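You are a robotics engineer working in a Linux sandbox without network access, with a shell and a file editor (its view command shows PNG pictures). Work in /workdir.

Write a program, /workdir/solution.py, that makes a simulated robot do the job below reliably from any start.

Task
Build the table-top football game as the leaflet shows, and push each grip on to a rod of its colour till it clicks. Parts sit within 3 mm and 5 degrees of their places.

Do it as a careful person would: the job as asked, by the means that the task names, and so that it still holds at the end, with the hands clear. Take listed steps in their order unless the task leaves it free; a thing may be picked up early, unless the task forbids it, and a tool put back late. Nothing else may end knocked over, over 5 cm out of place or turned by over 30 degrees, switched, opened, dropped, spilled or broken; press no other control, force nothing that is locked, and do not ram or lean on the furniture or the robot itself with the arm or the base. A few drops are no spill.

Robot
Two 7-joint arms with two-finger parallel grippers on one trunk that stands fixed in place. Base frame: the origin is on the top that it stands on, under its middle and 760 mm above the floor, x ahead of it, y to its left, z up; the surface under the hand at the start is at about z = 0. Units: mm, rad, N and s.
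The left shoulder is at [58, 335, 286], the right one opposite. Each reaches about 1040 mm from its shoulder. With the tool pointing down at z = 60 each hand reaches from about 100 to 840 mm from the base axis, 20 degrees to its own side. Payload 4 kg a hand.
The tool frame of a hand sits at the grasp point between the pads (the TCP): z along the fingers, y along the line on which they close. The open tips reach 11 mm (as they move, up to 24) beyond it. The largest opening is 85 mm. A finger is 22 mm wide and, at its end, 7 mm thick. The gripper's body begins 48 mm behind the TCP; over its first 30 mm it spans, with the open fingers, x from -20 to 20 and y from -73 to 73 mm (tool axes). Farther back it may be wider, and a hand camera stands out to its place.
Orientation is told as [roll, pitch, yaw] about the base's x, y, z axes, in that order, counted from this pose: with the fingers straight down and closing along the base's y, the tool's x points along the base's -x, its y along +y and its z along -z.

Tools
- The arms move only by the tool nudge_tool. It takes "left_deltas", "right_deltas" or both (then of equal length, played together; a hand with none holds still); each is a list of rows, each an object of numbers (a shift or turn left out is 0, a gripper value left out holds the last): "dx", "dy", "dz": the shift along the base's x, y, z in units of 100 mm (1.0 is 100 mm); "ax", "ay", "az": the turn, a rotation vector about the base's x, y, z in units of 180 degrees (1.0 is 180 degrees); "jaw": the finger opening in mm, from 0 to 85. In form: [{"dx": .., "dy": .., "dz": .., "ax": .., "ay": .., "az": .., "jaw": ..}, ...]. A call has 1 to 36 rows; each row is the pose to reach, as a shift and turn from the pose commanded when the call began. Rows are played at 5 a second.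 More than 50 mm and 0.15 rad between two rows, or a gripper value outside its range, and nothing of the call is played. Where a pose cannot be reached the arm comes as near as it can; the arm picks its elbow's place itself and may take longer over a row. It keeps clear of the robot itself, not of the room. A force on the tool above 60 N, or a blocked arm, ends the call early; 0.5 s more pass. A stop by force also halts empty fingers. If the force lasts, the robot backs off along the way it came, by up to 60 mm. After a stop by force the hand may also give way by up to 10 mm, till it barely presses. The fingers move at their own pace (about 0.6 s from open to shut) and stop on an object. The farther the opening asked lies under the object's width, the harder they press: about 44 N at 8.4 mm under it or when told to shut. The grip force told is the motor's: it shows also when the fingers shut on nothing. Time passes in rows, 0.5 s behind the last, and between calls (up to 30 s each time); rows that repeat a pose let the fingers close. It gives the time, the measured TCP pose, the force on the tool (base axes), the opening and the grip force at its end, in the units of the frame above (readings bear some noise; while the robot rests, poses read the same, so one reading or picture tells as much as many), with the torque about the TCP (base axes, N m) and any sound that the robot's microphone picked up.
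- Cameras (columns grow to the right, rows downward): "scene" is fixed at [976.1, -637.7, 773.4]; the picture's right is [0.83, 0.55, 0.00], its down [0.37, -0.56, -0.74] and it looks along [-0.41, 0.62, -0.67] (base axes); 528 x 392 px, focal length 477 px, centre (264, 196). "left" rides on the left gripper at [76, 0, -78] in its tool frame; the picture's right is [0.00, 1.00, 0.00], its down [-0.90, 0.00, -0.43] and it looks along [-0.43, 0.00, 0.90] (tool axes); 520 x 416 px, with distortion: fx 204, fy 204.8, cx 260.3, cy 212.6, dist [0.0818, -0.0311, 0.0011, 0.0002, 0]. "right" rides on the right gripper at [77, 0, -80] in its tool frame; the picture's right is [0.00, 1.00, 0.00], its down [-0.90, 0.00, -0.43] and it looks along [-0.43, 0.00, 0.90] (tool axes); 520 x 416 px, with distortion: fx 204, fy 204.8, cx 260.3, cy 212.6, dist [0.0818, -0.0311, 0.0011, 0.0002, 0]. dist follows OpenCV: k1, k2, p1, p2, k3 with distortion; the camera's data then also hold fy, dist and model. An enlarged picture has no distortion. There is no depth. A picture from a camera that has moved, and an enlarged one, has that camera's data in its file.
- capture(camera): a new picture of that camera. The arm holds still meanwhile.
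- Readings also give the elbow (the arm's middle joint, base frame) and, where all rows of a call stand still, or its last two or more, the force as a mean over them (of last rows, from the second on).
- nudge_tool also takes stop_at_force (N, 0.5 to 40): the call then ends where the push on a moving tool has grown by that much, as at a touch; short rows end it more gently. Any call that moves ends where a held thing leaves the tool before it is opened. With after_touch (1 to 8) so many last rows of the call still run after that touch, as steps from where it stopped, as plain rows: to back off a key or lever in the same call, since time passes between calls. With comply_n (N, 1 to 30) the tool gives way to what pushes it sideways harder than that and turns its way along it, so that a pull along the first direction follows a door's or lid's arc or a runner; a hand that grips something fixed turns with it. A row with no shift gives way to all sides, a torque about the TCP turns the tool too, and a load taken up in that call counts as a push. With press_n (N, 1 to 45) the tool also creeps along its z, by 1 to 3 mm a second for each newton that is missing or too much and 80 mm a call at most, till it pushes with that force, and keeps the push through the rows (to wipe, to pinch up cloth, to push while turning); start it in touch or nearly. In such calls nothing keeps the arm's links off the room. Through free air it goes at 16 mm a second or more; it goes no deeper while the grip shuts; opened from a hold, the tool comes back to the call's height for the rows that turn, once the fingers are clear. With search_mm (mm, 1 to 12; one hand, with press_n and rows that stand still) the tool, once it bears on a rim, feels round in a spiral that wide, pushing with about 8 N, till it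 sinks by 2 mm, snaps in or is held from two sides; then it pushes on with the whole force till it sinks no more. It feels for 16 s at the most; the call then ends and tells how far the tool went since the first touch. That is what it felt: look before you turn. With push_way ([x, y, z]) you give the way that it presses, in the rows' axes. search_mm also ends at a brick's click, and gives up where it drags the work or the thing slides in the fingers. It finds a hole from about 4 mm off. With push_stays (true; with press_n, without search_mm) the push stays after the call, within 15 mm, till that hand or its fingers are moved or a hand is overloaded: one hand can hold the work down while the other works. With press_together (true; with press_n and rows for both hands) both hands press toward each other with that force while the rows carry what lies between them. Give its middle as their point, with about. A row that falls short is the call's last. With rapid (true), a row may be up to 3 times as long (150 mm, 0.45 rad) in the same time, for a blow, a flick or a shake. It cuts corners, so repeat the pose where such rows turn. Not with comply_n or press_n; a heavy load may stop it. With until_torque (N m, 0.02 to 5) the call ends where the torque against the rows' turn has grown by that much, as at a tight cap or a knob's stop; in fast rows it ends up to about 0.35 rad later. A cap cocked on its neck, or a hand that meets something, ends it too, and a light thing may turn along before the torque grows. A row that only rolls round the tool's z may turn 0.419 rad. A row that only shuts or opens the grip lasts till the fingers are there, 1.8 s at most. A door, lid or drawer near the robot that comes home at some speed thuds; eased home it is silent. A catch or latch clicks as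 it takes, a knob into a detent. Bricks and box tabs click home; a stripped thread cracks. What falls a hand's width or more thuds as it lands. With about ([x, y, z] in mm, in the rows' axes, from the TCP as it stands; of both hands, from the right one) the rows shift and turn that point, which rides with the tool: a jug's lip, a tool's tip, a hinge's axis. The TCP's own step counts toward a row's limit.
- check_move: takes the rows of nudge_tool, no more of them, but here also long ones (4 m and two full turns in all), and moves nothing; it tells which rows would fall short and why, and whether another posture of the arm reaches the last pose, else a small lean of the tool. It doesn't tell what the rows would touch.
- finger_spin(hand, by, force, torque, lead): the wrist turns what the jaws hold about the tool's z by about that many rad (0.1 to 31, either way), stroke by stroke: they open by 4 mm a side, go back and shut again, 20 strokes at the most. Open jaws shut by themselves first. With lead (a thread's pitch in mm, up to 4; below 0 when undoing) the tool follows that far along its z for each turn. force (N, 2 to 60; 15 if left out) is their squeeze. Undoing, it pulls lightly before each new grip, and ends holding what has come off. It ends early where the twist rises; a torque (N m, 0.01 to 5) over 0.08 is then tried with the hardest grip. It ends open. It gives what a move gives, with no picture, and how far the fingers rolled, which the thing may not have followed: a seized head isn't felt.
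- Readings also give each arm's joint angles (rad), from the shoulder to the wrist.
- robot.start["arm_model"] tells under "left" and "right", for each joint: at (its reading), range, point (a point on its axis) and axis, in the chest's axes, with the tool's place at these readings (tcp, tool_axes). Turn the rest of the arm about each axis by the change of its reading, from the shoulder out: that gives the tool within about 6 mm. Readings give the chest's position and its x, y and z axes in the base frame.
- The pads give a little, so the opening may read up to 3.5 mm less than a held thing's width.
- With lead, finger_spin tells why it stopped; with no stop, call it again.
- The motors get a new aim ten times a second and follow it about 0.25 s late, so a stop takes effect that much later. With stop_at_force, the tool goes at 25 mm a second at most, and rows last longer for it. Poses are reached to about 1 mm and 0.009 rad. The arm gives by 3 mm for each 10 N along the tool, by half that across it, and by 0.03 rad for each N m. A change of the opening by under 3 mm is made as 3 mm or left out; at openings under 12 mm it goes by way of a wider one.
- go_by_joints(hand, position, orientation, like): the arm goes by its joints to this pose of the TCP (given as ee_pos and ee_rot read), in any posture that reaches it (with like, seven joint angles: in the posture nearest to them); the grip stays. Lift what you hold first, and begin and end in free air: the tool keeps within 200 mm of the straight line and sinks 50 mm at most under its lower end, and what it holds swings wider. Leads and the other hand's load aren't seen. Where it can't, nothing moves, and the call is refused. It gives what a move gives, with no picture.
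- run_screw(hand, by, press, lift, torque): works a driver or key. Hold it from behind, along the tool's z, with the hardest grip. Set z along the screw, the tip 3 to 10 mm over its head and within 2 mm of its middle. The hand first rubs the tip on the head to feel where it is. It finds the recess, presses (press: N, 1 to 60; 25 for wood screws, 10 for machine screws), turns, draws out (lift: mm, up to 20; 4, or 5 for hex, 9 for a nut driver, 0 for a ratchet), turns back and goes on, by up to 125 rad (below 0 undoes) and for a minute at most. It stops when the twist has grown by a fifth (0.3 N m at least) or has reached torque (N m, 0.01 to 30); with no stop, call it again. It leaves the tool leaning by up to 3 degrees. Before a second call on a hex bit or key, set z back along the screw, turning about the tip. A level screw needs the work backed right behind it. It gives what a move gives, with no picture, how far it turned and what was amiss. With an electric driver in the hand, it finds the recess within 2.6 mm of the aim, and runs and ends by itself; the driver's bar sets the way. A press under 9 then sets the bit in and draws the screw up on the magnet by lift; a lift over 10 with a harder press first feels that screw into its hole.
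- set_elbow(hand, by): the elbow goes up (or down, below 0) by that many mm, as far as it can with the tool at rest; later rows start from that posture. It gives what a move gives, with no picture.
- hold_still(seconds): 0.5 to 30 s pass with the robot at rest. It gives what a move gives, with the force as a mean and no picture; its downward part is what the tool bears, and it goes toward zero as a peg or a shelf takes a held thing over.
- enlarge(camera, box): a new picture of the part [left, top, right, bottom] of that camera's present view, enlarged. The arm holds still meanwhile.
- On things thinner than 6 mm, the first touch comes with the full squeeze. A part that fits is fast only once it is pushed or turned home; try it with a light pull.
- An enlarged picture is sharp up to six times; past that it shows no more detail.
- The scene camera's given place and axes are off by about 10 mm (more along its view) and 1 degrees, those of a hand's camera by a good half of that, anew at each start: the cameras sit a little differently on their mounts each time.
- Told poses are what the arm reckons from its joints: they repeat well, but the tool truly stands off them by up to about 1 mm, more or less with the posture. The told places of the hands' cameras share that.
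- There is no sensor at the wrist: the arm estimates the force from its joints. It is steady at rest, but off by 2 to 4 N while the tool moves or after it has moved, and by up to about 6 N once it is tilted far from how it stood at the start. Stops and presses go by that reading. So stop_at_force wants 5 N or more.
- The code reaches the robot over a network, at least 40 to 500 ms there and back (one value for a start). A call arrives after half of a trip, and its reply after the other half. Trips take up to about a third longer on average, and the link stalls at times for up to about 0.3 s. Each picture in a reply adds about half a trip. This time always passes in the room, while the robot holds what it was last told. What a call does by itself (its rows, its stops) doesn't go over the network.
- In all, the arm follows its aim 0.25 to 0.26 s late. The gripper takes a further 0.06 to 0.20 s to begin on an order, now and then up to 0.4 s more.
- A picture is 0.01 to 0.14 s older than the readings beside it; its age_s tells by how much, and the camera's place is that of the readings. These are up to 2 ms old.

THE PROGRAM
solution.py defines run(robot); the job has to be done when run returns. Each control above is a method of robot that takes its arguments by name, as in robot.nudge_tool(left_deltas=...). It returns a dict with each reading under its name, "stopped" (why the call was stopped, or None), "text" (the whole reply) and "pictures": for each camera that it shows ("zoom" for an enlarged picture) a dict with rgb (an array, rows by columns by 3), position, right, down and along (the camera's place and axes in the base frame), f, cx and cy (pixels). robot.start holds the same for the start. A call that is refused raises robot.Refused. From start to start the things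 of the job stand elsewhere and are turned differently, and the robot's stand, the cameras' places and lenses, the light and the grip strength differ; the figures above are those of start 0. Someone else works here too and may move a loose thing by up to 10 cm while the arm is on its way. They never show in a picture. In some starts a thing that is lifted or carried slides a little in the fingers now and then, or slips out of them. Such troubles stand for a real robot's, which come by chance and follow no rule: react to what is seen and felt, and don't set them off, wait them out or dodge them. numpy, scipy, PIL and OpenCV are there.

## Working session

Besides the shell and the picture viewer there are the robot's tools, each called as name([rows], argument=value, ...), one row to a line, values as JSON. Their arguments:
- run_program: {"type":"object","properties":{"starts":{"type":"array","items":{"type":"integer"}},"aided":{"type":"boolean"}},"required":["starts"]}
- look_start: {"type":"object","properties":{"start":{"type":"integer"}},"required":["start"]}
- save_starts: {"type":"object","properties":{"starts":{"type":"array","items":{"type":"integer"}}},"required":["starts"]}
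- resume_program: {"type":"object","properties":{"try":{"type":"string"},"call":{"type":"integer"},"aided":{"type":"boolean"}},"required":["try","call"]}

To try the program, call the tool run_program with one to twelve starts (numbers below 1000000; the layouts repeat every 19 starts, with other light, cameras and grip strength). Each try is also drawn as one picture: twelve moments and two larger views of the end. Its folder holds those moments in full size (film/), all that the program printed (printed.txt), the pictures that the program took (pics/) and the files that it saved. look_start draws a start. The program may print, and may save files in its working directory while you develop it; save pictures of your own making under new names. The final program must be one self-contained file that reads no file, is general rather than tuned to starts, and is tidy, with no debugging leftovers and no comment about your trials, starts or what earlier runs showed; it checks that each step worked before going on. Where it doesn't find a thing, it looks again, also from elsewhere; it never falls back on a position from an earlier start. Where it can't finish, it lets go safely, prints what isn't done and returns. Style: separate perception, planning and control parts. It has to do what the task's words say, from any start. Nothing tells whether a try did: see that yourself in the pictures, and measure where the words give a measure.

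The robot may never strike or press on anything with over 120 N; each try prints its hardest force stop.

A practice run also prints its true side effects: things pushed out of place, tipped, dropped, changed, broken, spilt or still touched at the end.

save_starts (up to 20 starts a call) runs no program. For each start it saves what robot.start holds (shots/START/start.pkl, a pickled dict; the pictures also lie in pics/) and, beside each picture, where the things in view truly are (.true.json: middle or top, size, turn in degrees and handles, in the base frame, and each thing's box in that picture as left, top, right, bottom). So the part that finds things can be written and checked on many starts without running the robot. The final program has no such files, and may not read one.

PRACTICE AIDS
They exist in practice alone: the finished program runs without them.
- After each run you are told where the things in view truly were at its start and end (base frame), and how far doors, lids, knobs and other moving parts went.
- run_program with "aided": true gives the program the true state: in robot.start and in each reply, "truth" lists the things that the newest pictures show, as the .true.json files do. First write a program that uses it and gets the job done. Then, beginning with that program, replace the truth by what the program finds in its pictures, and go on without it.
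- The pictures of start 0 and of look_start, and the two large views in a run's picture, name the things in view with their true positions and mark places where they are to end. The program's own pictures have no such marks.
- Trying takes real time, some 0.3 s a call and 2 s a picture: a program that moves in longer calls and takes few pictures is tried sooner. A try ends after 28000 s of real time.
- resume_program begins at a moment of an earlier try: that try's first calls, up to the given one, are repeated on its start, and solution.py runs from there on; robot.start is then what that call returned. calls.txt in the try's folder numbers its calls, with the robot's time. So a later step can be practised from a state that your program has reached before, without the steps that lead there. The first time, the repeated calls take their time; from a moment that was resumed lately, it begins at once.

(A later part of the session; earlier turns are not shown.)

```bash
cd /workdir; cat src/a_geometry.py src/b_kit.py src/c_hand.py
```

```text
"""Builds the table-top football game in the order of its leaflet.

Lengths are in mm, angles in rad unless a name says otherwise, and a pose is a 4 x 4 matrix.
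The parts of this file: geometry, the kit, the hand, perception, planning, control, the job.
"""
import contextlib
import functools
import itertools
from collections import namedtuple

import cv2
import numpy as np
from scipy import ndimage
from scipy.optimize import least_squares
from scipy.spatial import cKDTree
from scipy.spatial.transform import Rotation


class Trouble(Exception):
    """A step did not work; the text says why."""


# ======================================================================================
# Geometry
# ======================================================================================

X, Y, Z = np.eye(3)


def pose(rotation=np.eye(3), position=(0, 0, 0)):
    matrix = np.eye(4)
    matrix[:3, :3], matrix[:3, 3] = rotation, position
    return matrix


def shift(x=0.0, y=0.0, z=0.0):
    return pose(position=(x, y, z))


def turn(axis, degrees):
    return pose(Rotation.from_rotvec(np.radians(degrees) * axis).as_matrix())


def inverse(matrix):
    return pose(matrix[:3, :3].T, -matrix[:3, :3].T @ matrix[:3, 3])


def apply(matrix, points):
    return np.asarray(points, float) @ matrix[:3, :3].T + matrix[:3, 3]


def spread(poses, points):
    """The same points in each of many poses."""
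    return points @ poses[:, :3, :3].transpose(0, 2, 1) + poses[:, None, :3, 3]


def from_vector(vector):
    """The pose of a shift and a rotation vector, six numbers in all."""
    return pose(Rotation.from_rotvec(vector[3:]).as_matrix(), vector[:3])


def to_vector(matrix):
    return np.r_[matrix[:3, 3], Rotation.from_matrix(matrix[:3, :3]).as_rotvec()]


def moved(matrix, offset):
    """The pose shifted along the base's axes."""
    return pose(position=offset) @ matrix


def apart(a, b):
    """The distance and the angle (degrees) between two poses."""
    vector = to_vector(inverse(a) @ b)
    return np.linalg.norm(vector[:3]), np.degrees(np.linalg.norm(vector[3:]))


def between(a, b, share):
    return a @ from_vector(to_vector(inverse(a) @ b) * share)


def heading(vector):
    """The direction of a vector as seen from above, in degrees."""
    return np.degrees(np.arctan2(vector[1], vector[0]))


def levelled(matrix, z):
    """The upright pose at that height that is most like a pose."""
    return shift(*matrix[:2, 3], z) @ turn(Z, heading(matrix[:3, 0]))


def unit(vectors):
    return vectors / np.maximum(np.linalg.norm(vectors, axis=-1, keepdims=True), 1e-9)


def corners(xs, ys, zs):
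    return np.array(list(itertools.product(xs, ys, zs)), float)


def lattice(low, high, steps):
    """The points of a regular grid."""
    return np.stack(np.meshgrid(*map(np.arange, low, high, steps)), -1).reshape(-1, 3).astype(float)


def ring(radius, count=32):
    angles = np.arange(count) * 2 * np.pi / count
    return radius * np.c_[np.cos(angles), np.sin(angles)]


def beyond(outline, points):
    """How far points of a plane lie outside of a convex outline; below 0 within it."""
    normals = unit((np.roll(outline, -1, 0) - outline) @ [[0, -1], [1, 0]])
    return (points @ normals.T - (outline * normals).sum(1)).max(-1)


def lathed(*stations):
    """Points of a round body along x, from (x, radius) pairs."""
    return np.vstack([np.c_[np.full(32, x), ring(radius)] for x, radius in stations])


class Box(namedtuple("Box", "frame half")):
    """A box, given by the pose of its middle and half of its size."""

    @classmethod
    def spanning(cls, xs, ys, zs):
        low, high = np.sort([xs, ys, zs], axis=1).T
        return cls(pose(position=(low + high) / 2), (high - low) / 2)

    def placed(self, matrix):
        return Box(matrix @ self.frame, self.half)

    def corners(self):
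        return apply(self.frame, corners(*[(-h, h) for h in self.half]))

    def edge_points(self, spacing):
        """Points along the twelve edges."""
        axes = [np.linspace(-h, h, int(2 * h / spacing) + 2) for h in self.half]
        grid = corners(*axes)
        return apply(self.frame, grid[np.isclose(np.abs(grid), self.half).sum(1) >= 2])

    def distance(self, points):
        """How far points lie outside of the box; below 0 within it."""
        over = np.abs(apply(inverse(self.frame), points)) - self.half
        return np.linalg.norm(np.maximum(over, 0), axis=-1) + np.minimum(over.max(-1), 0)


def blocked(eye, points, boxes, margin=1.5):
    """Which points lie behind one of the boxes, as seen from the eye."""
    behind = np.zeros(len(points), bool)
    for box in boxes:
        origin = apply(inverse(box.frame), eye)
        rays = apply(inverse(box.frame), points) - origin + 1e-9
        crossings = (np.multiply.outer([-1, 1], box.half + margin) - origin)[:, None] / rays
        enters, leaves = crossings.min(0).max(1), crossings.max(0).min(1)
        behind |= (0 < enters) & (enters < leaves) & (enters < 1 - 3 * margin / np.linalg.norm(rays, axis=1))
    return behind


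# ======================================================================================
# The kit: the shapes of its parts, and where the leaflet puts them
# ======================================================================================

Solid = namedtuple("Solid", "colour points")  # a convex piece whose outline can be seen


def points_on(lines):
    """Evenly spaced points on lines that are given by their ends, and the direction at each."""
    starts, ends = np.array(lines, float).reshape(-1, 2, 3).transpose(1, 0, 2)
    counts = (np.linalg.norm(ends - starts, axis=1) / 2.5).astype(int).clip(1)
    index = np.repeat(np.arange(len(counts)), counts)
    shares = np.array([(step + 0.5) / count for count in counts for step in range(count)])
    return starts[index] + (ends - starts)[index] * shares[:, None], unit(ends - starts)[index]


class Kind:
    """One sort of thing, in its own axes: z is up, x is its long way."""

    def __init__(self, name, colour, boxes, solids=(), lines=(), rest=0.0, margin=1.5):
        self.name, self.colour, self.boxes = name, colour, boxes
        self.rest, self.margin = rest, margin  # the origin's height at rest; the berth that the hands give it
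        self.solids = solids or [Solid(colour, box.corners()) for box in boxes]
        self.marks, self.ways = points_on(lines)  # points on its white lines, and the lines' directions there
        self.points = np.vstack([box.corners() for box in boxes])
        self.hull = Box.spanning(*zip(self.points.min(0), self.points.max(0)))
        self.size = 2 * self.hull.half


FLOOR_Z, WALL_Z, PIN_Z, ROD_Z = 12.1, 54.0, 82.0, 49.0
PIN_X, PIN_Y = 143.0, 80.0
GOAL_AREA_X = 123.2
HOLDER_SLOTS = (-67.5, -22.5, 22.5, 67.5)
ROD_TIP, ROD_TAIL, COLLAR_X = 125.0, -105.0, 59.5
GRIP_HALF, GRIP_RADIUS, GRIP_DEPTH = 20.0, 8.0, 18.5


def case_kind():
    """The case: x runs from the red end to the blue one, the origin is on the table."""
    lines = [((0, -72), (0, -27)), ((0, -20), (0, 20)), ((0, 27), (0, 72))]
    boxes = [Box.spanning((-150, 150), (-85, 85), (0, FLOOR_Z)), Box.spanning((-176, 176), (-36, 36), (0, FLOOR_Z))]
    for end in (-1, 1):
        arc = [(23.3 * end * np.cos(a), 23.3 * np.sin(a)) for a in np.linspace(-1.35, 1.35, 19)]
        lines += list(zip(arc, arc[1:])) + [((107.2 * end, -31), (107.2 * end, 31))]
        boxes.append(Box.spanning((-150, 150), (75 * end, 85 * end), (0, WALL_Z)))
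        for side in (-1, 1):
            lines.append(((110 * end, 33.7 * side), (136 * end, 33.7 * side)))
            boxes.append(Box.spanning((140 * end, 150 * end), (28 * side, 75 * side), (0, WALL_Z)))
            boxes.append(Box.spanning((-2.5, 2.5), (-2.5, 2.5), (WALL_Z, PIN_Z)).placed(shift(PIN_X * end, PIN_Y * side)))
    kind = Kind("case", "green", boxes, lines=np.pad(lines, ((0, 0), (0, 0), (0, 1)), constant_values=FLOOR_Z))
    kind.solids = []
    return kind


def goal_kind():
    """A goal: its mouth faces -x, and the two ribs of each side take the end wall between them."""
    depth, width, height = (-16.9, 16.9), (-27.5, 27.5), (-20.5, 20.5)
    ribs = [Box.spanning(xs, (27 * side, 32 * side), height) for xs in ((-16.9, -13.4), (-2.6, 1.1)) for side in (-1, 1)]
    walls = [Box.spanning(depth, (25 * side, 27.5 * side), height) for side in (-1, 1)]
    walls += [Box.spanning((14.4, 16.9), width, height), Box.spanning(depth, width, (18, 20.5))]
    net = []  # the threads between the meshes of the roof and of the back
    for first, along in (((-8.0, 0, 20.4), 4.03 * X), ((17.2, 0, -14.6), 5.13 * Z)):
        for row, column in itertools.product(range(6), range(10)):
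            mesh = first + row * along + 4.41 * (column - 4.5) * Y
            net += [(mesh + along / 2 - Y, mesh + along / 2 + Y)] * (row < 5)
            net += [(mesh + 2.205 * Y - unit(along), mesh + 2.205 * Y + unit(along))] * (column < 9)
    solids = [Solid("white", box.corners()) for box in walls + ribs]
    return Kind("goal", "white", [Box.spanning(depth, width, height)] + ribs, solids, net, rest=20.5)


def strip_kind(name, colour, length):
    """A side rail or an end bar, with a hole near each end."""
    box = Box.spanning((-length / 2, length / 2), (-8, 8), (-6, 6))
    holes = [Solid("hole", np.c_[ring(3.0) + (end * (length / 2 - 9), 0), np.full(32, 6)]) for end in (-1, 1)]
    return Kind(name, colour, [box], [Solid(colour, box.corners())] + holes, rest=6.0)


def rod_kind(name, colour, men):
    """A rod: the origin is midway between its collars, and the end that takes the grip is at +x."""
    boxes = [Box.spanning((ROD_TAIL, ROD_TIP), (-3, 3), (-3, 3))]
    solids = [Solid("steel", lathed((ROD_TAIL, 1.8), (ROD_TAIL + 1, 2.7), (ROD_TIP - 1, 2.7), (ROD_TIP, 1.8)))]
    for x in (-COLLAR_X, COLLAR_X):
        boxes.append(Box.spanning((x - 2.5, x + 2.5), (-6, 6), (-6, 6)))
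        solids.append(Solid("black", lathed((x - 2.5, 6), (x + 2.5, 6))))
    for x in men:
        boxes.append(Box.spanning((x - 7, x + 7), (-6, 6), (-34, 16)))
        solids.append(Solid(colour, rounded((14, 12, 28), 3.8) + (x, 0, 2)))
        solids.append(Solid(colour, rounded((10, 8, 26), 1.5) + (x, 0, -21)))
    kind = Kind(name, colour, boxes, solids, rest=43.0)
    kind.men = men
    return kind


def rounded(size, radius):
    """Points of a box with rounded edges."""
    ball = radius * unit(corners(*[(0, 0.5, 1)] * 3)[1:])
    return np.vstack([(np.array(size) / 2 - radius + ball) * signs for signs in corners(*[(-1, 1)] * 3)])


def grip_kind(colour):
    """A grip: its hole is at -x, and its other end is bevelled."""
    body = lathed((-GRIP_HALF, 8.4), (GRIP_HALF - 3, 8.4), (GRIP_HALF, 6))
    box = Box.spanning((-GRIP_HALF, GRIP_HALF), *[(-GRIP_RADIUS, GRIP_RADIUS)] * 2)
    return Kind(colour + " grip", colour, [box], [Solid(colour, body)], rest=GRIP_RADIUS)


def leaflet_kind():
    """The leaflet on its stand: its lower edge is the y axis, and it leans back towards -x."""
    board = Box.spanning((-3, 0), (-210, 210), (0, 305)).placed(turn(Y, -30))
    foot = Box.spanning((-193, 0), (-210, 210), (0, 4))
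    return Kind("leaflet", "white", [board, foot], [Solid("lit white", board.corners())], margin=12)


CASE, GOAL, LEAFLET = case_kind(), goal_kind(), leaflet_kind()
HOLDER = Kind("rod holder", "brown", [Box.spanning(xs, (-88, 88), (0, top)) for xs, top in
                                      (((-85, 85), 6), ((-85, -75), 45), ((75, 85), 45))], margin=4)
STAND = Kind("robot's stand", "white", [Box.spanning((-65, 65), (-65, 65), (0, 350))], margin=15)
RAIL = strip_kind("side rail", "brown", 304)
RED_BAR, BLUE_BAR = strip_kind("red end bar", "red", 178), strip_kind("blue end bar", "blue", 178)
RED_DEFENCE, RED_ATTACK = rod_kind("red defence rod", "red", (-28, 28)), rod_kind("red attack rod", "red", (-44, 0, 44))
BLUE_DEFENCE, BLUE_ATTACK = rod_kind("blue defence rod", "blue", (-28, 28)), rod_kind("blue attack rod", "blue", (-44, 0, 44))
RED_GRIP, BLUE_GRIP = grip_kind("red"), grip_kind("blue")
STRIPS = (RAIL, RED_BAR, BLUE_BAR)
RODS = (RED_DEFENCE, RED_ATTACK, BLUE_DEFENCE, BLUE_ATTACK)
GRIPS = (RED_GRIP, BLUE_GRIP)
PARTS = (GOAL,) + RODS + STRIPS + GRIPS
GRIP_OF = {kind: RED_GRIP if kind.colour == "red" else BLUE_GRIP for kind in RODS}
STOCK = {LEAFLET: 1, **dict.fromkeys(RODS, 1), HOLDER: 1, GOAL: 2, RAIL: 2, RED_BAR: 1, BLUE_BAR: 1, RED_GRIP: 2, BLUE_GRIP: 2}


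class Thing:
    """A thing in the room, with what is believed of it."""

    def __init__(self, kind, where, base=None):
        self.kind, self.pose = kind, where
        self.base = base  # the thing that it has been fitted to
        self.sure = True  # false from when a hand goes for it till it has been left as was meant
        self.conviction = 0.0  # how much has been seen that says it faces this way and not the opposite one

    def boxes(self):
        return [box.placed(self.pose) for box in self.kind.boxes]

    def points(self):
        return apply(self.pose, self.kind.points)

    def is_astray(self):
        """Whether it is a loose part that does not lie as such parts are laid out."""
        return self.kind in PARTS and self.base is None and (self.pose[2, 2] < 0.999 or abs(self.pose[2, 3] - self.kind.rest) > 3)


def boxes_of(things):
    return [box for thing in things for box in thing.boxes()]


class Table:
    """What is believed to be on the table."""

    def __init__(self):
        self.things, self.case = [], None
        self.outline = None  # of an area that is known to be table top

    def loose(self, kind):
        return [thing for thing in self.things if thing.kind is kind and thing.base is None]

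    def fitted(self, kind):
        return [thing for thing in self.things if thing.kind is kind and thing.base is not None]

    def fitted_at(self, kind, where):
        """The thing of a kind that has been fitted at about that pose; None if there is none."""
        return next((thing for thing in self.fitted(kind) if apart(thing.pose, where)[0] < 30), None)

    def besides(self, *left_out):
        return [thing for thing in self.things if thing not in left_out]

    def move(self, thing, where):
        """Gives a thing a new pose, along with all that is fitted to it."""
        for other in self.things:
            if other.base is thing:
                self.move(other, where @ inverse(thing.pose) @ other.pose)
        thing.pose = where

    @contextlib.contextmanager
    def supposing(self, things):
        """For a while, the table holds these things instead."""
        present, self.things = self.things, things
        try:
            yield
        finally:
            self.things = present


# ======================================================================================
# The hand: its shape in the tool's axes
# ======================================================================================

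SIDES = ("left", "right")
TOOL_DOWN = turn(Y, 180)  # the pose from which the robot counts roll, pitch and yaw
CAMERA_MOUNT = shift(77.0, 0, -79.65) @ turn(Y, -25.5) @ turn(Z, 90)  # as the robot reckons it
FINGER_HALF, FULLY_OPEN = 11.0, 85


def tip_reach(opening):
    """How far the fingertips reach beyond the TCP; they swing back as they open."""
    return np.sqrt(57.15 ** 2 - (opening / 2 - 4.6) ** 2) - 32.85


def finger_boxes(opening):
    """The pad, its carrier and the knuckles of both fingers."""
    tip, boxes = tip_reach(opening), []
    for side in (-1, 1):
        for half, thick, front, back in ((FINGER_HALF, 7.2, 0, 38), (8, 14.2, 6, 38), (19.5, 31, 38, tip + 48)):
            boxes.append(Box.spanning((-half, half), (side * opening / 2, side * (opening / 2 + thick)), (tip - back, tip - front)))
    return boxes


def hand_boxes(tool, opening):
    """What the hand's own camera sees of it."""
    return [box.placed(tool) for box in finger_boxes(opening) + [Box.spanning((-17, 17), (-70, 70), (-70, -48))]]


def hand_bulk(opening):
    """Spheres (x, y, z, radius) that cover the hand's palm, body and cameras."""
    palm = [(0, share * min(43 + opening / 6, 52), -68, 21) for share in (-1, -0.5, 0, 0.5, 1)]
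    body = [(0, 0, z, 41) for z in (-105, -135, -165)] + [(-42, 0, -100, 25)]
    return np.array(palm + body + [(82, 0, -98, 26)] + [(58, y, -152, 26) for y in (-28, 0, 28)], float)


@functools.lru_cache(maxsize=None)
def hand_spheres(opening):
    """Spheres that cover the hand, as centres and radii; the fingers' edges are points."""
    points = np.vstack([box.edge_points(spacing) for box, spacing in zip(finger_boxes(opening), (5, 6, 12) * 2)])
    spheres = np.vstack([np.c_[points, np.zeros(len(points))], hand_bulk(opening)])
    return spheres[:, :3], spheres[:, 3]
```

```bash
cd /workdir; cat src/d_view.py src/e_fit.py
```

```text
# ======================================================================================
# Perception
# ======================================================================================

WORKSPACE = (-100, 1100), (-900, 900)  # the part of the table that the hands can get to


class View:
    """One picture without distortion, and the camera that took it."""

    def __init__(self, picture, correction=np.eye(4), gains=None):
        axes = np.column_stack([picture["right"], picture["down"], picture["along"]])
        self.told = pose(Rotation.from_matrix(axes).as_matrix(), picture["position"])
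        self.camera = self.told @ correction
        self.tool = self.told @ inverse(CAMERA_MOUNT)  # the pose of the hand, if the camera is on one
        self.eye = self.camera[:3, 3]
        self.focal, self.centre = picture["f"], np.array([picture["cx"], picture["cy"]]) - 0.5
        image = cv2.GaussianBlur(picture["rgb"].astype(np.float32), (0, 0), 0.7)
        self.gains = white_balance(image) if gains is None else gains
        self.image = image * self.gains
        self.hidden = np.zeros(self.image.shape[:2], bool)
        self._masks = {}

    def project(self, points):
        """Pixels of points, and how many pixels a millimetre spans there."""
        local = apply(inverse(self.camera), points)
        scale = self.focal / np.maximum(local[..., 2], 1.0)
        return local[..., :2] * scale[..., None] + self.centre, scale

    def on_level(self, pixels, z):
        """The points at height z that pixels show."""
        rays = np.c_[(np.atleast_2d(pixels) - self.centre) / self.focal, np.ones(len(np.atleast_2d(pixels)))]
        rays = rays @ self.camera[:3, :3].T
        return self.eye + rays * ((z - self.eye[2]) / np.minimum(rays[:, 2:], -0.05))

    def cover(self, solids, margin):
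        """Which pixels convex solids (arrays of points) cover, with a margin in mm."""
        mask = np.zeros(self.hidden.shape, np.uint8)
        for points in solids:
            pixels, scale = self.project(points)
            if np.median(scale) < self.focal / 10:
                hull = cv2.convexHull(np.clip(pixels, -2e4, 2e4).round().astype(np.int32))
                cv2.fillConvexPoly(mask, hull, 1)
                cv2.polylines(mask, [hull], True, 1, int(min(2 * margin * np.median(scale), 200)) + 1)
        return mask > 0

    def sample(self, layer, points):
        """For points, the values of a true-or-false layer of this picture; false at its rim and beyond."""
        pixels = np.clip(self.project(points)[0].round(), 0, np.array(layer.shape[::-1]) - 1).astype(int)
        return np.pad(layer[4:-4, 4:-4], 4)[pixels[:, 1], pixels[:, 0]]

    def shows(self, points, cover=()):
        """Which points are in the picture, and neither behind the hand nor behind one of some boxes."""
        return self.sample(~self.hidden, points) & ~blocked(self.eye, points, cover)

    def mask(self, colour):
        """Which pixels have a colour."""
        if colour not in self._masks:
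            self._masks[colour] = colour_mask(self.image, colour)
        return self._masks[colour]

    def read(self, layer, pixels, outside=0.0):
        """The values of a layer of this picture at pixels."""
        grid = np.asarray(pixels, np.float32).reshape(len(pixels), -1, 2)
        values = cv2.remap(layer.astype(np.float32, copy=False), grid, None, cv2.INTER_LINEAR, borderValue=[outside] * 4)
        return values.reshape(np.shape(pixels)[:-1] + layer.shape[2:])


def tints(image):
    """How much redder than green, how much greener than blue, and how light each pixel is."""
    red, green, blue = np.log(image + 8).transpose(2, 0, 1)
    return red - green, green - blue, image.mean(2)


def white_balance(image):
    """The gains that bring a wide picture to standard light, going by the wood of the table and the case."""
    warm, yellow, light = tints(image)
    wood = (np.abs(yellow - 0.45) < 0.25) & (np.abs(warm - 0.25) < 0.17) & (warm < yellow - 0.05) & (light > 60)
    if wood.mean() < 0.02:
        return np.ones(3, np.float32)
    return np.float32([180, 142, 93]) / np.median(image[wood & (light >= np.median(light[wood]))], axis=0)


def colour_mask(image, colour):
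    warm, yellow, light = tints(image)
    rules = {
        "red": lambda: (warm - yellow > 0.36) & (warm > 0.42),
        "blue": lambda: (yellow < -0.12) & (warm + yellow < -0.3),
        "green": lambda: (warm < -0.15) & (yellow > 0.12),
        "white": lambda: (warm + yellow < 0.42) & (np.abs(warm) < 0.22) & (yellow > -0.2) & (light > 40),
        "lit white": lambda: rules["white"]() & (light > 135),
        "brown": lambda: (np.abs(warm - yellow - 0.25 * np.log(light / 138 + 0.01) - 0.35) < 0.35) & (warm > 0.2) & (light < 115),
        "lit brown": lambda: rules["brown"]() & (warm - yellow > -0.09) & (light > 40),
        "black": lambda: (np.abs(warm + yellow) < 0.35) & (np.abs(warm) < 0.2) & (light < 85),
        "steel": lambda: (np.abs(warm + yellow) < 0.5) & (np.abs(warm) < 0.25) & (light > 45),
        "hole": lambda: light < 0.8 * ndimage.median_filter(light[::4, ::4], 25).repeat(4, 0).repeat(4, 1)[:len(light), :light.shape[1]],
    }
    return rules[colour]()


def lit(colour):
    """The name of a colour as it looks in full light, where nothing else is like it."""
    return "lit " + colour if colour in ("white", "brown") else colour


# ---- Fitting a known shape to a picture ------------------------------------------------

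Fit = namedtuple("Fit", "pose information support seen")
Leeway = namedtuple("Leeway", "frame spread")  # how far a pose may be off, in the axes of a frame


def on_table(where):
    return Leeway(pose(position=where[:3, 3]), (60, 60, 0.8, 0.003, 0.003, 1))


def anywhere(where):
    return Leeway(pose(position=where[:3, 3]), (60, 60, 30, 0.3, 0.3, 1))


def near(where):
    return Leeway(pose(position=where[:3, 3]), (3, 3, 0.8, 0.003, 0.003, 0.015))


def in_notches(where):
    return Leeway(where, (8, 1.5, 0.4, 0.1, 0.002, 0.008))


def in_fingers(pads):
    return Leeway(pads, (1.5, 0.4, 1.5, 0.01, 0.015, 0.01))


def outline_samples(view, kind, where):
    """Points on the outlines of a thing's solids: the points, their outward normals, and colours."""
    hulls = []
    for solid in kind.solids:
        if solid.colour == "hole" and unit(view.eye - where[:3, 3]) @ where[:3, 2] < 0.15:
            continue
        points = apply(where, solid.points)
        pixels = view.project(points)[0].astype(np.float32)
        order = cv2.convexHull(pixels, returnPoints=False)[:, 0]
        hulls.append((solid.colour, points[order], pixels[order]))
    samples = []
    for colour, points, pixels in hulls:
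        ends, steps = np.roll(points, -1, 0), np.roll(pixels, -1, 0) - pixels
        lengths = np.linalg.norm(ends - points, axis=1) * np.minimum(view.project(points)[1], view.project(ends)[1])
        lengths = np.minimum(lengths, np.linalg.norm(steps, axis=1))
        marks = np.r_[0, np.cumsum(lengths)]
        along = np.arange(0.5, marks[-1], max(2.0 if colour == "hole" else 4.0, marks[-1] / 600))
        edge = np.searchsorted(marks, along) - 1
        spots = points[edge] + (ends - points)[edge] * ((along - marks[edge]) / lengths[edge])[:, None]
        normals = unit(steps[edge] @ [[0, -1], [1, 0]])
        outside = view.project(spots)[0] + 1.5 * normals
        free = np.ones(len(spots), bool)
        for other_colour, _, other in hulls:
            if other is not pixels and "hole" not in (colour, other_colour):
                free &= beyond(other, outside) >= 0
        samples.append((spots[free], normals[free], colour))
    return samples


def line_samples(view, kind, where):
    """Points on the white lines that a thing shows, and the lines' normals in the picture."""
    shown = ~blocked(apply(inverse(where), view.eye), kind.marks, kind.boxes)
    points, ahead = apply(where, kind.marks[shown]), apply(where, (kind.marks + kind.ways)[shown])
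    return points, unit((view.project(ahead)[0] - view.project(points)[0]) @ [[0, -1], [1, 0]])


def measure_offsets(view, points, normals, colour, reach):
    """How far along each normal (pixels) the picture shows the edge or line, and how like the right one it is (0 to 1)."""
    pixels, scale = view.project(points)
    limits = np.maximum(reach * scale, 2.5)[:, None]
    width = max(0.7 * np.median(scale), 0.8)
    steps = np.arange(-1, 1.001, 1 / np.ceil(2 * min(limits.max(), 90) + 8 * width + 8))
    steps *= (len(steps) - 1) / 4
    grid = pixels[:, None] + steps[:, None] * normals[:, None]
    if colour == "line":
        profile = view.read(view.image.min(2), grid)
        strength = sharpness = -ndimage.gaussian_filter1d(profile, 2 * width, order=2) * (2 * width) ** 2
        likeness = 1.0 * (strength > 0.09 * profile) * (strength > 5)
    else:
        profile = view.read(view.image, grid)  # its root brings out edges in the shade, but shifts each to its dark side
        strength, sharpness = (np.linalg.norm(ndimage.gaussian_filter1d(profile ** power, 1.6, axis=1, order=1), axis=2) for power in (0.5, 1.2))
        coloured = view.read(view.mask(colour), grid)
        inside = (np.roll(coloured, 4, 1) > 0.5) | (np.roll(coloured, max(int(3 * width), 4), 1) > 0.5)
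        glare = 0.1 * (reach < 1) * (strength > 0.12)  # close to the outline, a clear edge will do without the colour
        likeness = (strength > 0.05) * np.maximum(inside, glare) * (1 - 0.8 * np.roll(coloured, -5, 1))
    peak = (sharpness >= np.roll(sharpness, 1, 1)) & (sharpness > np.roll(sharpness, -1, 1)) & (np.abs(steps) <= limits)
    merit = strength * likeness * peak * (1 - 0.6 * (steps / limits) ** 2)
    best, rows = merit.argmax(1).clip(1, len(steps) - 2), np.arange(len(points))
    before, here, after = (sharpness[rows, best + k] for k in (-1, 0, 1))
    offsets = steps[best] + 0.25 * (before - after) / np.minimum(before - 2 * here + after, -1e-9)
    return np.where(merit[rows, best] > 0, (offsets, likeness[rows, best]), 0.0)


class Match:
    """The edges and lines that one view shows close to where a thing's would be."""

    GROWTH = 0.2  # how far blur and light may move a whole outline outward or inward

    def __init__(self, view, kind, where, cover, reach):
        groups = outline_samples(view, kind, where)
        if len(kind.marks) and (not groups or reach < 2 < view.project(where[:3, 3])[1]):
            groups.append((*line_samples(view, kind, where), "line"))
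        found = [(np.zeros((0, 3)), np.zeros((0, 2)), [], [], np.zeros(0, str))]
        for points, normals, colour in groups:
            shown = view.shows(points, cover)
            if shown.any():
                points, normals = points[shown], normals[shown]
                found.append((points, normals, *measure_offsets(view, points, normals, colour, reach), np.full(len(points), colour)))
        points, self.normals, offsets, self.likeness, colours = (np.concatenate(column) for column in zip(*found))
        self.view, self.local = view, apply(inverse(where), points)
        self.seen = len(points) / max(sum(len(group[0]) for group in groups), 1)
        self.aims = view.project(points)[0] + offsets[:, None] * self.normals
        self.on_outline = ~np.isin(colours, ("line", "hole"))
        self.errors = np.select([colours == "line", colours == "steel"], [0.06, 0.3], 0.15)
        # Neighbouring points err alike, so that many of them count for a few only.
        valid, on_line = self.likeness > 0, colours == "line"
        self.shares = valid * np.where(on_line, 80 / max(np.sum(valid & on_line), 80), 16 / max(np.sum(valid & ~on_line), 32))

    def misses(self, where):
        """For a pose: the points, how far each is from what was found for it (mm), and the pixels in a mm there."""
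        points = apply(where, self.local)
        pixels, scale = self.view.project(points)
        return points, ((self.aims - pixels) * self.normals).sum(1) / scale, scale

    def equations(self, where, frame, tolerance):
        """The normal equations for a shift and a turn in a frame's axes, with little weight on wide misses."""
        points, misses, scale = self.misses(where)
        depthwise = -(self.normals * (self.view.project(points)[0] - self.view.centre)).sum(1) / self.view.focal
        slopes = np.c_[self.normals, depthwise] @ self.view.camera[:3, :3].T @ frame[:3, :3]
        slopes = np.c_[slopes, np.cross(apply(inverse(frame), points), slopes), self.on_outline]
        doubts = (misses / np.maximum(np.maximum(tolerance, 2 * self.errors), 0.5 / scale)) ** 2
        weights = self.shares / ((0.3 / scale) ** 2 + self.errors ** 2) / (1 + doubts) ** 2
        normal = slopes.T @ (np.c_[slopes, misses] * weights[:, None])
        normal -= np.outer(normal[:, 6], normal[6]) / (normal[6, 6] + self.GROWTH ** -2)
        return normal[:6, :6], normal[:6, 7]

    def tally(self, where):
        """For each way that an edge may run, how many points there are and how many of them are borne out."""
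        _, misses, scale = self.misses(where)
        close = np.abs(misses) < np.maximum(np.maximum(0.4, 2 * self.errors), 1 / scale)
        ways = np.square(self.normals @ ring(1, 24)[:12].T) ** 2
        return ways.sum(0), (close * self.likeness ** 0.2) @ ways


def fit(views, kind, start, leeway, cover=(), reaches=(5, 3, 1.5, 0.8, 0.6)):
    """The pose at which a thing's outlines and lines match some views best.

    The boxes in cover hide what lies behind them. Of the result, seen is the share of the outline that
    is in view. Support is the share of that which is borne out, with much weight on the edges of
    the direction that does worst: so a bar that is misplaced along its length has little."""
    prior = np.diag(1 / np.square(leeway.spread))
    anchor, change, where = inverse(leeway.frame) @ start, np.zeros(6), start
    for reach in reaches:
        matches = [Match(view, kind, where, cover, reach) for view in views]
        seen = max(match.seen for match in matches)
        if sum(np.count_nonzero(match.likeness) for match in matches) < 8:
            return Fit(where, prior, 0.0, seen)
        for tolerance in reach * np.array([1.0, 0.6, 0.4, 0.3]):
            pivot = leeway.frame @ shift(*change[:3])
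            information, pull = map(sum, zip((prior, -prior @ change), *(match.equations(where, pivot, tolerance) for match in matches)))
            step = np.linalg.solve(information, pull)
            change = np.r_[change[:3] + step[:3], (Rotation.from_rotvec(step[3:]) * Rotation.from_rotvec(change[3:])).as_rotvec()]
            where = leeway.frame @ from_vector(change) @ anchor
    counts, borne = np.array([match.tally(where) for match in matches]).transpose(1, 0, 2)
    worst = ((borne + 0.3) / (counts + 1.5)).min(1)
    return Fit(where, information, (borne.sum() / counts.sum() + np.average(worst, weights=counts.sum(1))) / 2, seen)


def fit_in_fingers(view, kind, start, pads):
    """The pose of a thing that may have slid or tipped between the pads: the one that is borne out best for the least change."""
    def attempt(slide, reaches):
        guess = pads @ shift(slide[0], 0, slide[1]) @ turn(Y, slide[2]) @ inverse(pads) @ start
        found = fit([view], kind, guess, in_fingers(pads), (), reaches)
        x, _, z, _, tip, _ = to_vector(inverse(pads) @ found.pose @ inverse(start) @ pads)
        return found.support - 0.012 * np.linalg.norm([x, max(z, -3 * z), np.degrees(tip)]), (x, z, np.degrees(tip)), found

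    tries = [attempt((0, 0, 0), (0.8, 0.6, 0.5))] + [attempt((0, down, 0), (2, 1, 0.6, 0.5)) for down in (0, 3, 6, 10)]
    if max(merit for merit, _, _ in tries) < 0.6:
        tries += [attempt(slide, (4, 2, 1, 0.6, 0.5)) for slide in itertools.product((0, -6, 6), (0, 7), (0, -5, 5))]
    _, slide, _ = max(tries, key=lambda entry: entry[0])
    best = max(tries + [attempt(slide, (1, 0.6, 0.5))], key=lambda entry: entry[0])[2]
    if kind in STRIPS + GRIPS and best.support < 0.6:  # it may have been moved along its length just before it was grasped
        alongs = apply(inverse(start), pads[:3, 3])[0] + np.arange(-0.5, 0.501, 8 / kind.size[0]) * kind.size[0]
        fits = [fit([view], kind, start @ shift(along), in_fingers(pads), (), (5, 2, 1, 0.6)) for along in alongs if abs(along) < 105]
        best = max([best] + [found for found in fits if found.support > max(0.68, best.support + 0.2)], key=lambda found: found.support)
    return best


def hole_agrees(view, where):
    """Whether the end of a grip that faces the camera shows a hole just where the pose says so."""
    eye = apply(inverse(where), view.eye)
    if abs(eye[0]) - GRIP_HALF < 0.15 * np.linalg.norm(eye):
        return True
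    spots = corners(np.sign(eye[0]) * GRIP_HALF + np.arange(-1.5, 1.6, 0.25), (-5.3, 0, 5.3), (-0.5, 0.5))
    left, middle, right = view.read(view.image.mean(2), view.project(apply(where, spots))[0]).reshape(-1, 3, 2).mean(2).T
    return (np.min(middle / np.minimum(left, right)) < 0.73) == (eye[0] < 0)


def solve_mount(views, fits):
    """How the camera truly sits on its mount, from views of the case that the hand took turned in several ways."""
    arm_error = np.diag(np.square([0.25, 0.25, 0.25, 0.001, 0.001, 0.001]))
    whiten = [np.linalg.cholesky(np.linalg.inv(np.linalg.inv(found.information) + arm_error)).T for found in fits]
    seen = [inverse(view.camera) @ found.pose for view, found in zip(views, fits)]

    def case_of(unknown):
        return shift(*unknown[6:9]) @ turn(Z, unknown[9])

    def misses(unknown):
        case, rows = case_of(unknown), [unknown[:3] / 15, unknown[3:6] / 0.02, unknown[8:9] / 0.4]
        for view, local, weight in zip(views, seen, whiten):
            where = view.told @ from_vector(unknown[:6]) @ local
            rows.append(weight @ np.r_[where[:3, 3] - case[:3, 3], Rotation.from_matrix(where[:3, :3] @ case[:3, :3].T).as_rotvec()])
        return np.concatenate(rows)

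    last = fits[-1].pose
    result = least_squares(misses, np.r_[np.zeros(6), last[:2, 3], 0, heading(last[:3, 0])], x_scale="jac")
    return from_vector(result.x[:6]), case_of(result.x), np.abs(result.fun).max()
```

```bash
cd /workdir; cat src/g_grasps.py src/i_control.py
```

```text
# ---- Grasps and seats ------------------------------------------------------------------

Grasp = namedtuple("Grasp", "tool width opening cost")  # the tool's pose in the thing's axes
LEANS = (0, -12, 12, -24, 24, -35, 35, -45, -55)  # about the fingers' closing line; above 0 lowers the camera
ROLLS = (0, -12, 12, -24, 24, -36, 36, -48, 48)  # about a rod
SPARES = {14: 0.0, 9: 0.3, 6: 0.6, 3: 3.0}  # how much wider than a thing the fingers may come to it, and at what cost


def pinches(spot, facing, lowest, width, cost=0.0, leans=LEANS):
    """Grasps from above about a spot, with the camera facing that way and no fingertip below lowest."""
    grasps = []
    for lean in leans:
        sine, cosine = np.sin(np.radians(lean)), np.cos(np.radians(lean))
        inset = (spot[2] - lowest - FINGER_HALF * abs(sine)) / cosine
        aside = np.sign(lean) * np.clip(6 - inset, 0, 6)  # a shallow hold is at the tip's lower corner
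        tool = shift(*spot) @ turn(Z, facing + 180) @ turn(Y, -lean) @ TOOL_DOWN @ shift(-aside, 0, inset - tip_reach(width))
        grasps.append(Grasp(tool, width, width + max(SPARES), cost))
    return grasps


def goal_grasps():
    """By the sides behind the ribs, or else from front to back across the roof."""
    grasps, ribs = [], Box.spanning((-17, 3.5), (-40, 40), (-21, 22))
    for facing in (0, 180):
        for lean in LEANS[:7]:
            sides = (pinches((x, 0, 11), facing, -4, 55, leans=[lean]) for x in np.arange(9, 24.0))
            grasps += next((side for side in sides if ribs.distance(apply(side[0].tool, hand_spheres(57)[0])).min() > 0), [])
        grasps += pinches((0, 0, 17), facing + 90, 3.5, 33.8, cost=0.8)
    return grasps


def strip_grasps(kind):
    """Across the width, best so near an end that the camera sees its hole."""
    places = ((60, 0), (20, 0.3), (100, 0.5), (-50, 0.8)) if kind is RAIL else ((0, 0), (35, 0.3), (-35, 0.5))
    return [grasp for end, facing in ((1, 0), (-1, 180)) for x, cost in places for grasp in pinches((end * x, 0, 0), facing, -4, 16, cost)]


def rod_grasps(kind):
    """By the chest of a man near the middle."""
    men = [x for x in kind.men if abs(x) < 30]
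    return [grasp for x in men for facing in (0, 180) for grasp in pinches((x, 0, 4), facing, -9, 12, abs(x - 5) / 100)]


def grip_grasps():
    """Across the grip, with the camera on the side of its hole."""
    return [grasp for x, cost in ((3, 0), (11, 0.3), (-4, 0.3)) for grasp in pinches((x, 0, 0), 180, -6, 16, cost)]


def shifting_grasps(kind):
    """Grasps that serve to set a thing down elsewhere."""
    if kind not in GRIPS:
        return (ALL_ROUND if kind in RODS else GRASPS)[kind]
    across = [pinches((x, 0, 0), facing, -6, 16, abs(x) / 50) for x in (0, -14, 14) for facing in (0, 180)]
    return sum(across + [pinches((0, 0, 0), facing, -6, 2 * GRIP_HALF, 0.3) for facing in (90, -90)], [])


def tail_grasps():
    """On the short end of a rod that lies in the case."""
    grasps = [grasp for x, facing in itertools.product((2, -2), (180, 0))
              for grasp in pinches((ROD_TAIL + x, 0, 0), facing, -12, 6, (2 - x) / 10 + 0.1 * (facing == 0))]
    return [grasp._replace(tool=turn(X, roll) @ grasp.tool) for grasp in grasps for roll in ROLLS]


def all_round_grasps(kind):
    """Grasps from all sides, for a thing in any attitude."""
    def about(frame, width, leans, depths, cost=0.0):
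        """Across a frame's y axis, with the fingertips so far beyond its origin."""
        return [Grasp(frame @ turn(Y, lean) @ turn(Z, facing) @ TOOL_DOWN @ shift(z=depth - tip_reach(width)), width, width + max(SPARES),
                      cost + (max(depths) - depth) / 12) for lean in leans for facing in (0, 180) for depth in depths]

    if kind is GOAL:
        fans = [about(shift(-8, 0, z), 64, range(0, 360, 15), (8, 2), abs(z) / 30) for z in (-9, 0, 9)]
        fans += [about(shift(0, 19 * side, 12) @ turn(Z, 90), 33.8, np.arange(0, 121, 15) * side, (9,), 0.4) for side in (-1, 1)]
        fans += [about(shift(8, 19 * side, 0) @ turn(X, 90), 41, 90 + np.arange(-15, 121, 15) * side, (9,), 0.6) for side in (-1, 1)]
    elif kind in STRIPS:
        fans = [about(shift(x) @ turn(X, roll + half), width, (0, -20, 20), depths, abs(x) / 150) for half in (0, 180)
                for roll, width, depths in ((0, 16, (4, 0.5)), (90, 12, (4, -4))) for x in np.linspace(-0.4, 0.4, 7) * kind.size[0]]
    elif kind in RODS:
        places = list(np.convolve(kind.men, (0.5, 0.5), "valid")) + [ROD_TAIL + 4, -78, 78, ROD_TIP - 25, ROD_TIP - 4]
        fans = [about(shift(x) @ turn(X, roll), 6, (0, -15, 15), (8, 4), abs(x) / 80) for x in places for roll in range(0, 360, 15)]
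    else:
        fans = [about(shift(x) @ turn(X, roll), 16, range(-90, 91, 18), (5,), abs(x) / 40) for x in (0, -13, 13) for roll in range(0, 360, 30)]
        fans += [about(turn(X, roll) @ shift(13 * end, 0, 6), 16, (72 * end, 90 * end), (5,), 0.5) for end in (-1, 1) for roll in range(0, 360, 15)]
        fans += [about(turn(Z, 90) @ shift(x), 2 * GRIP_HALF, range(-60, 61, 15), (5, 1), 0.3 + abs(x) / 20) for x in (0, -7, 7)]
    return [grasp for grasp in sum(fans, [])
            if min(box.distance(apply(grasp.tool, hand_spheres(round(grasp.width + 3))[0])).min() for box in kind.boxes) > 0]


def rests(kind):
    """The attitudes in which a thing may be left on the table, in groups from the best to the worst."""
    def rolled(*rolls):
        return [turn(X, roll) for roll in rolls]

    def on_top(attitude):
        return moved(attitude, -min(apply(attitude, solid.points)[:, 2].min() for solid in kind.solids) * Z)

    if kind in STRIPS:  # one that is held by its broad faces is stood on an edge, so tilted that it tips on to one of them
        groups = [rolled(0, 180), rolled(45, -45, 135, -135), rolled(90, -90)]
    elif kind is GOAL:
        groups = [rolled(0), [turn(Y, 90), turn(Y, -90)], rolled(180, 90, -90)]
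    elif kind in RODS:
        groups = [rolled(94, -94), rolled(60, -60, 30, -30, 0)]
    else:  # a grip that is held from one end is stood on the other, so tilted that it tips over
        groups = [[turn(Y, tip) @ spun for tip in tips for spun in rolled(*range(0, 360, 30))] for tips in ([0], (25, -25), (50, -50))]
    return [[on_top(attitude) for attitude in group] for group in groups]


ALL_ROUND, RESTS = {kind: all_round_grasps(kind) for kind in PARTS}, {kind: rests(kind) for kind in PARTS}
GRASPS = {GOAL: goal_grasps(), **{kind: strip_grasps(kind) for kind in STRIPS},
          **{kind: rod_grasps(kind) for kind in RODS}, **{kind: grip_grasps() for kind in GRIPS}}
TAIL_GRASPS = tail_grasps()

Seat = namedtuple("Seat", "kind pose depth")  # in the case's axes; depth is how far the part goes down into it
SEATS = (
    Seat(GOAL, turn(Z, 180) @ shift(152.95, 0, FLOOR_Z + 20.5), WALL_Z - FLOOR_Z),
    Seat(GOAL, shift(152.95, 0, FLOOR_Z + 20.5), WALL_Z - FLOOR_Z),
    Seat(RED_DEFENCE, shift(-90, 0, ROD_Z) @ turn(Z, -90), 8),
    Seat(RED_ATTACK, shift(30, 0, ROD_Z) @ turn(Z, -90), 8),
    Seat(BLUE_ATTACK, shift(-30, 0, ROD_Z) @ turn(Z, 90), 8),
    Seat(BLUE_DEFENCE, shift(90, 0, ROD_Z) @ turn(Z, 90), 8),
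    Seat(RAIL, shift(0, -PIN_Y, WALL_Z + 6), PIN_Z - WALL_Z),
    Seat(RAIL, shift(0, PIN_Y, WALL_Z + 6), PIN_Z - WALL_Z),
    Seat(BLUE_BAR, shift(PIN_X, 0, WALL_Z + 18) @ turn(Z, 90), PIN_Z - WALL_Z - 12),
    Seat(RED_BAR, shift(-PIN_X, 0, WALL_Z + 18) @ turn(Z, 90), PIN_Z - WALL_Z - 12),
)
GRIP_ON_ROD = shift(ROD_TIP + GRIP_HALF - GRIP_DEPTH)
RUN_UP = GRIP_DEPTH + 9  # how far from its place on the rod a grip is lined up


def seat_of(kind):
    return next(seat for seat in SEATS if seat.kind is kind)


def is_seated(kind, local):
    """Whether a pose in the case's axes is that of a seat; a rod may have slid and rolled in its notches."""
    ends = corners((-0.5, 0.5), (-0.5, 0.5), [0]) * kind.size * (1, kind is GOAL, 0)
    limits = (15 if kind in RODS else 3, 3, 3)
    return any(np.all(np.abs(apply(inverse(place) @ local, ends) - ends) < limits) and (kind in RODS or local[2, 2] > 0.99)
               for seat in SEATS if seat.kind is kind for place in equal_poses(kind, seat.pose))


def equal_poses(kind, where):
    """The poses in which a thing of this kind looks and fits the same."""
    if kind in STRIPS:
        return [where, where @ turn(Z, 180)]
    return [where @ turn(X, roll) for roll in ROLLS] if kind in GRIPS else [where]


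# ======================================================================================
# Control
# ======================================================================================

class Link:
    """The line to the robot, with its latest readings."""

    def __init__(self, robot):
        self.robot, self.readings = robot, robot.start

    def call(self, name, **arguments):
        try:
            reply = getattr(self.robot, name)(**arguments)
        except self.robot.Refused as refusal:
            raise Trouble(f"the robot refused {name}: {refusal}") from refusal
        self.readings = {**self.readings, **reply}
        return reply


class Hand:
    """One arm with its fingers and its camera."""

    FAST, SLOW = (42.0, 7.0), (12.0, 3.0)  # mm and degrees for each row

    def __init__(self, link, side):
        self.link, self.side = link, side
        self.lens = {key: link.readings["pictures"][side][key] for key in ("f", "cx", "cy")}
        self.frame = np.array(link.readings["pictures"][side]["rgb"].shape[1::-1])
        self.offsets = [np.zeros(3)]  # from the tool's place as the readings have it to that which goes with the pictures
        self.tool = self.sensed()  # the pose that was last commanded; the tool keeps to it within about a millimetre
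        self.correction = None  # from the camera's told pose to its true one, once that is measured
        self.gains = None  # the camera's white balance, once that is measured
        self.load = None

    def read(self, name):
        return np.array(self.link.readings[f"{self.side}_{name}"], float)

    def sensed(self):
        rotation = Rotation.from_euler("xyz", self.read("ee_rot")).as_matrix()
        return pose(rotation, self.read("ee_pos") + np.median(self.offsets, 0)) @ TOOL_DOWN

    def note_move(self, aim, reply):
        """Keeps track of the commanded pose; gives how far the move fell short, in mm and degrees."""
        distance, angle = apart(self.sensed(), aim)
        self.tool = self.sensed() if reply["stopped"] or distance > 3 or angle > 1.2 else aim
        return distance, angle

    def station(self):
        return Station(self.tool, self.read("joint angles"))

    def opening(self):
        return int(np.clip(self.read("width").round(), 0, FULLY_OPEN))

    def holds(self):
        """Whether the hand's load is still between its fingers."""
        if self.load and self.read("width") < self.load.width - 3:
            self.load = None
        return self.load is not None

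    def row(self, where):
        """The row of a move that takes the tool to a pose."""
        spin = Rotation.from_matrix(where[:3, :3] @ self.tool[:3, :3].T).as_rotvec() / np.pi
        return dict(zip(("dx", "dy", "dz", "ax", "ay", "az"), map(float, np.r_[(where - self.tool)[:3, 3] / 100, spin])))

    def play(self, poses, jaw=None, **options):
        """Plays poses as rows, and gives the last reply."""
        for first in range(0, len(poses), 24):
            rows = [self.row(where) | ({} if jaw is None else {"jaw": float(jaw)}) for where in poses[first:first + 24]]
            reply = self.link.call("nudge_tool", **{self.side + "_deltas": rows}, **options)
            distance, angle = self.note_move(poses[first + len(rows) - 1], reply)
            if reply["stopped"] or distance > 7 or angle > 1.5:
                break
        return reply

    def follow(self, path, pace=FAST, jaw=None):
        """Goes along a path, starting and ending gently."""
        if not path:
            return
        path = [self.tool] + list(path)
        marks = np.r_[0, np.cumsum([max(np.divide(apart(a, b), pace)) + 1e-6 for a, b in zip(path, path[1:])])]
        count = int(marks[-1]) + 3
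        steps = np.minimum(np.minimum(np.arange(1, count + 1), np.arange(count, 0, -1)) * 0.35, 1)
        shares = np.interp(np.cumsum(steps) / steps.sum() * marks[-1], marks, range(len(path)))
        legs = np.minimum(shares.astype(int), len(path) - 2)
        reply = self.play([between(path[leg], path[leg + 1], share - leg) for leg, share in zip(legs, shares)], jaw)
        if not reply["stopped"] and 3 < apart(self.tool, path[-1])[0] < 20:  # it had been held back from its aim when it set out
            reply = self.play([between(self.tool, path[-1], share) for share in (0.5, 1.0)])
        distance, angle = apart(self.tool, path[-1])
        if reply["stopped"] or distance > 6 or angle > 3:
            raise Trouble(f"the {self.side} hand did not get to {path[-1][:3, 3].round()}: {reply['stopped'] or 'out of reach'}")

    def feel_to(self, goal, force=9.0, step=5.0, **options):
        """Goes straight to a pose, but stops at a touch; tells whether it got there."""
        count = int(max(np.divide(apart(self.tool, goal), (step, 2.0)))) + 1
        reply = self.play([between(self.tool, goal, (row + 1) / count) for row in range(count)], stop_at_force=force, **options)
        return not reply["stopped"] and apart(self.tool, goal)[0] < 3

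    def set_fingers(self, opening):
        self.play([self.tool], jaw=np.clip(opening, 0, FULLY_OPEN))

    def hop(self, stations):
        """Swings the arm by its joints from station to station; tells whether there were any, and the robot found its way."""
        for tool, posture in stations or ():
            angles = Rotation.from_matrix((tool @ TOOL_DOWN)[:3, :3]).as_euler("xyz")
            position = tool[:3, 3] - np.median(self.offsets, 0)
            try:
                reply = self.link.call("go_by_joints", hand=self.side, position=position.tolist(),
                                       orientation=angles.tolist(), like=posture.tolist())
            except Trouble:
                return False
            self.note_move(tool, reply)
            if reply["stopped"]:
                raise Trouble(f"the {self.side} arm was stopped: {reply['stopped']}")
        return bool(stations)

    def raise_elbow(self):
        self.link.call("set_elbow", hand=self.side, by=300)

    def look(self, points=None, margin=12.0):
        """A view that is enlarged just so far that it holds the points; without points, the widest view."""
        correction = np.eye(4) if self.correction is None else self.correction
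        low, high = np.zeros(2), self.frame
        if points is not None:
            local = apply(inverse(self.tool @ CAMERA_MOUNT @ correction), points)
            scale = self.lens["f"] / np.maximum(local[:, 2:], 20)
            pixels = local[:, :2] * scale + (self.lens["cx"], self.lens["cy"])
            low, high = np.clip([(pixels - margin * scale).min(0), (pixels + margin * scale).max(0)], 0, self.frame)
        half = self.frame * np.clip(((high - low) / self.frame).max(), 1 / 6, 1) / 2
        middle = np.clip((low + high) / 2, half, self.frame - half)
        reply = self.link.call("enlarge", camera=self.side, box=[int(round(edge)) for edge in np.r_[middle - half, middle + half]])
        view = View(reply["pictures"]["zoom"], correction, self.gains)
        self.offsets.append(view.tool[:3, 3] - self.read("ee_pos"))
        view.hidden = view.cover([box.corners() for box in hand_boxes(view.tool, self.opening())], 4 if self.correction is None else 0.5)
        return view


class Crew:
    """Both hands, moved along ways that the planner finds clear."""

    EASY_PUSH, HARD_PUSH = 8.0, 46.0  # N

    def __init__(self, link, planner):
        self.link, self.planner = link, planner
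        self.hands = {side: Hand(link, side) for side in SIDES}

    def alone(self, side):
        """One hand, with the other out of its way."""
        self.park(self.hands[opposite(side)])
        return self.hands[side]

    def outermost_first(self):
        """The hands in the order in which they can leave: the arm that reaches further lies over the other."""
        return sorted(self.hands.values(), key=lambda hand: -np.linalg.norm(hand.tool[:2, 3]))

    def park(self, hand):
        self.travel(hand, self.planner.rest(hand.side))

    def travel(self, hand, goal):
        """Takes a hand to a station; if it is empty, by its joints for as much of the way as there is room to."""
        side, start, other = hand.side, hand.station(), self.hands[opposite(hand.side)].station()
        change = np.abs(start.posture - goal.posture).max()
        if max(apart(start.tool, goal.tool)) < 2 and (hand.load or change < 1.2):
            return
        if hand.load is None and max(np.divide(apart(start.tool, goal.tool), (150, 20))) + change > 1:
            before, hops, after = self.planner.swing_within(side, start, goal, hand.opening(), other) or ([], None, [])
            hand.follow([station.tool for station in before])
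            if hand.hop(hops):
                return hand.follow([station.tool for station in after])
        way = self.planner.route(side, hand.station(), goal, hand.opening(), hand.load, other)
        if way:
            hand.follow([station.tool for station in way])
            if abs(hand.station().posture[2] - goal.posture[2]) > 0.6:
                hand.raise_elbow()
        elif not hand.hop(self.planner.detour(side, hand.station(), goal, hand.opening(), hand.load, other)):
            raise Trouble(f"the {side} hand has no clear way to {goal.tool[:3, 3].round()}")

    def move_both(self, aims, rows=1):
        """Takes both hands to poses nearby at once."""
        deltas = {hand.side + "_deltas": [hand.row(between(hand.tool, aim, (row + 1) / rows)) for row in range(rows)] for hand, aim in aims.items()}
        reply = self.link.call("nudge_tool", **deltas)
        for hand, aim in aims.items():
            hand.tool = hand.sensed() if reply["stopped"] else aim
        return reply

    def press_home(self, pusher, holder, way, free_run):
        """One hand pushes along a way and the other holds against it, till it clicks; tells whether it did.

        For the length of free_run it has to go easily. The arms bend under the load, so each step aims
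        further by as much as the hands have given way."""
        wanted = {hand: hand.sensed() for hand in (pusher, holder)}
        unloaded, clicked = pusher.read("ft_force"), False
        for _ in range(40):
            aims = {}
            for hand, where in wanted.items():
                offset = (where - hand.sensed())[:3, 3]
                if hand is pusher:
                    offset += way * (3 - offset @ way)
                aims[hand] = pose(where[:3, :3] @ hand.sensed()[:3, :3].T @ hand.tool[:3, :3], hand.tool[:3, 3] + offset)
            reply = self.move_both(aims)
            clicked = "snap" in reply["text"] or "click" in reply["text"]
            limit = self.HARD_PUSH if (pusher.sensed() - wanted[pusher])[:3, 3] @ way > free_run else self.EASY_PUSH
            if clicked or reply["stopped"] or (unloaded - pusher.read("ft_force")) @ way > limit:
                break
        self.move_both({hand: hand.sensed() for hand in wanted}, rows=4)
        return clicked
```

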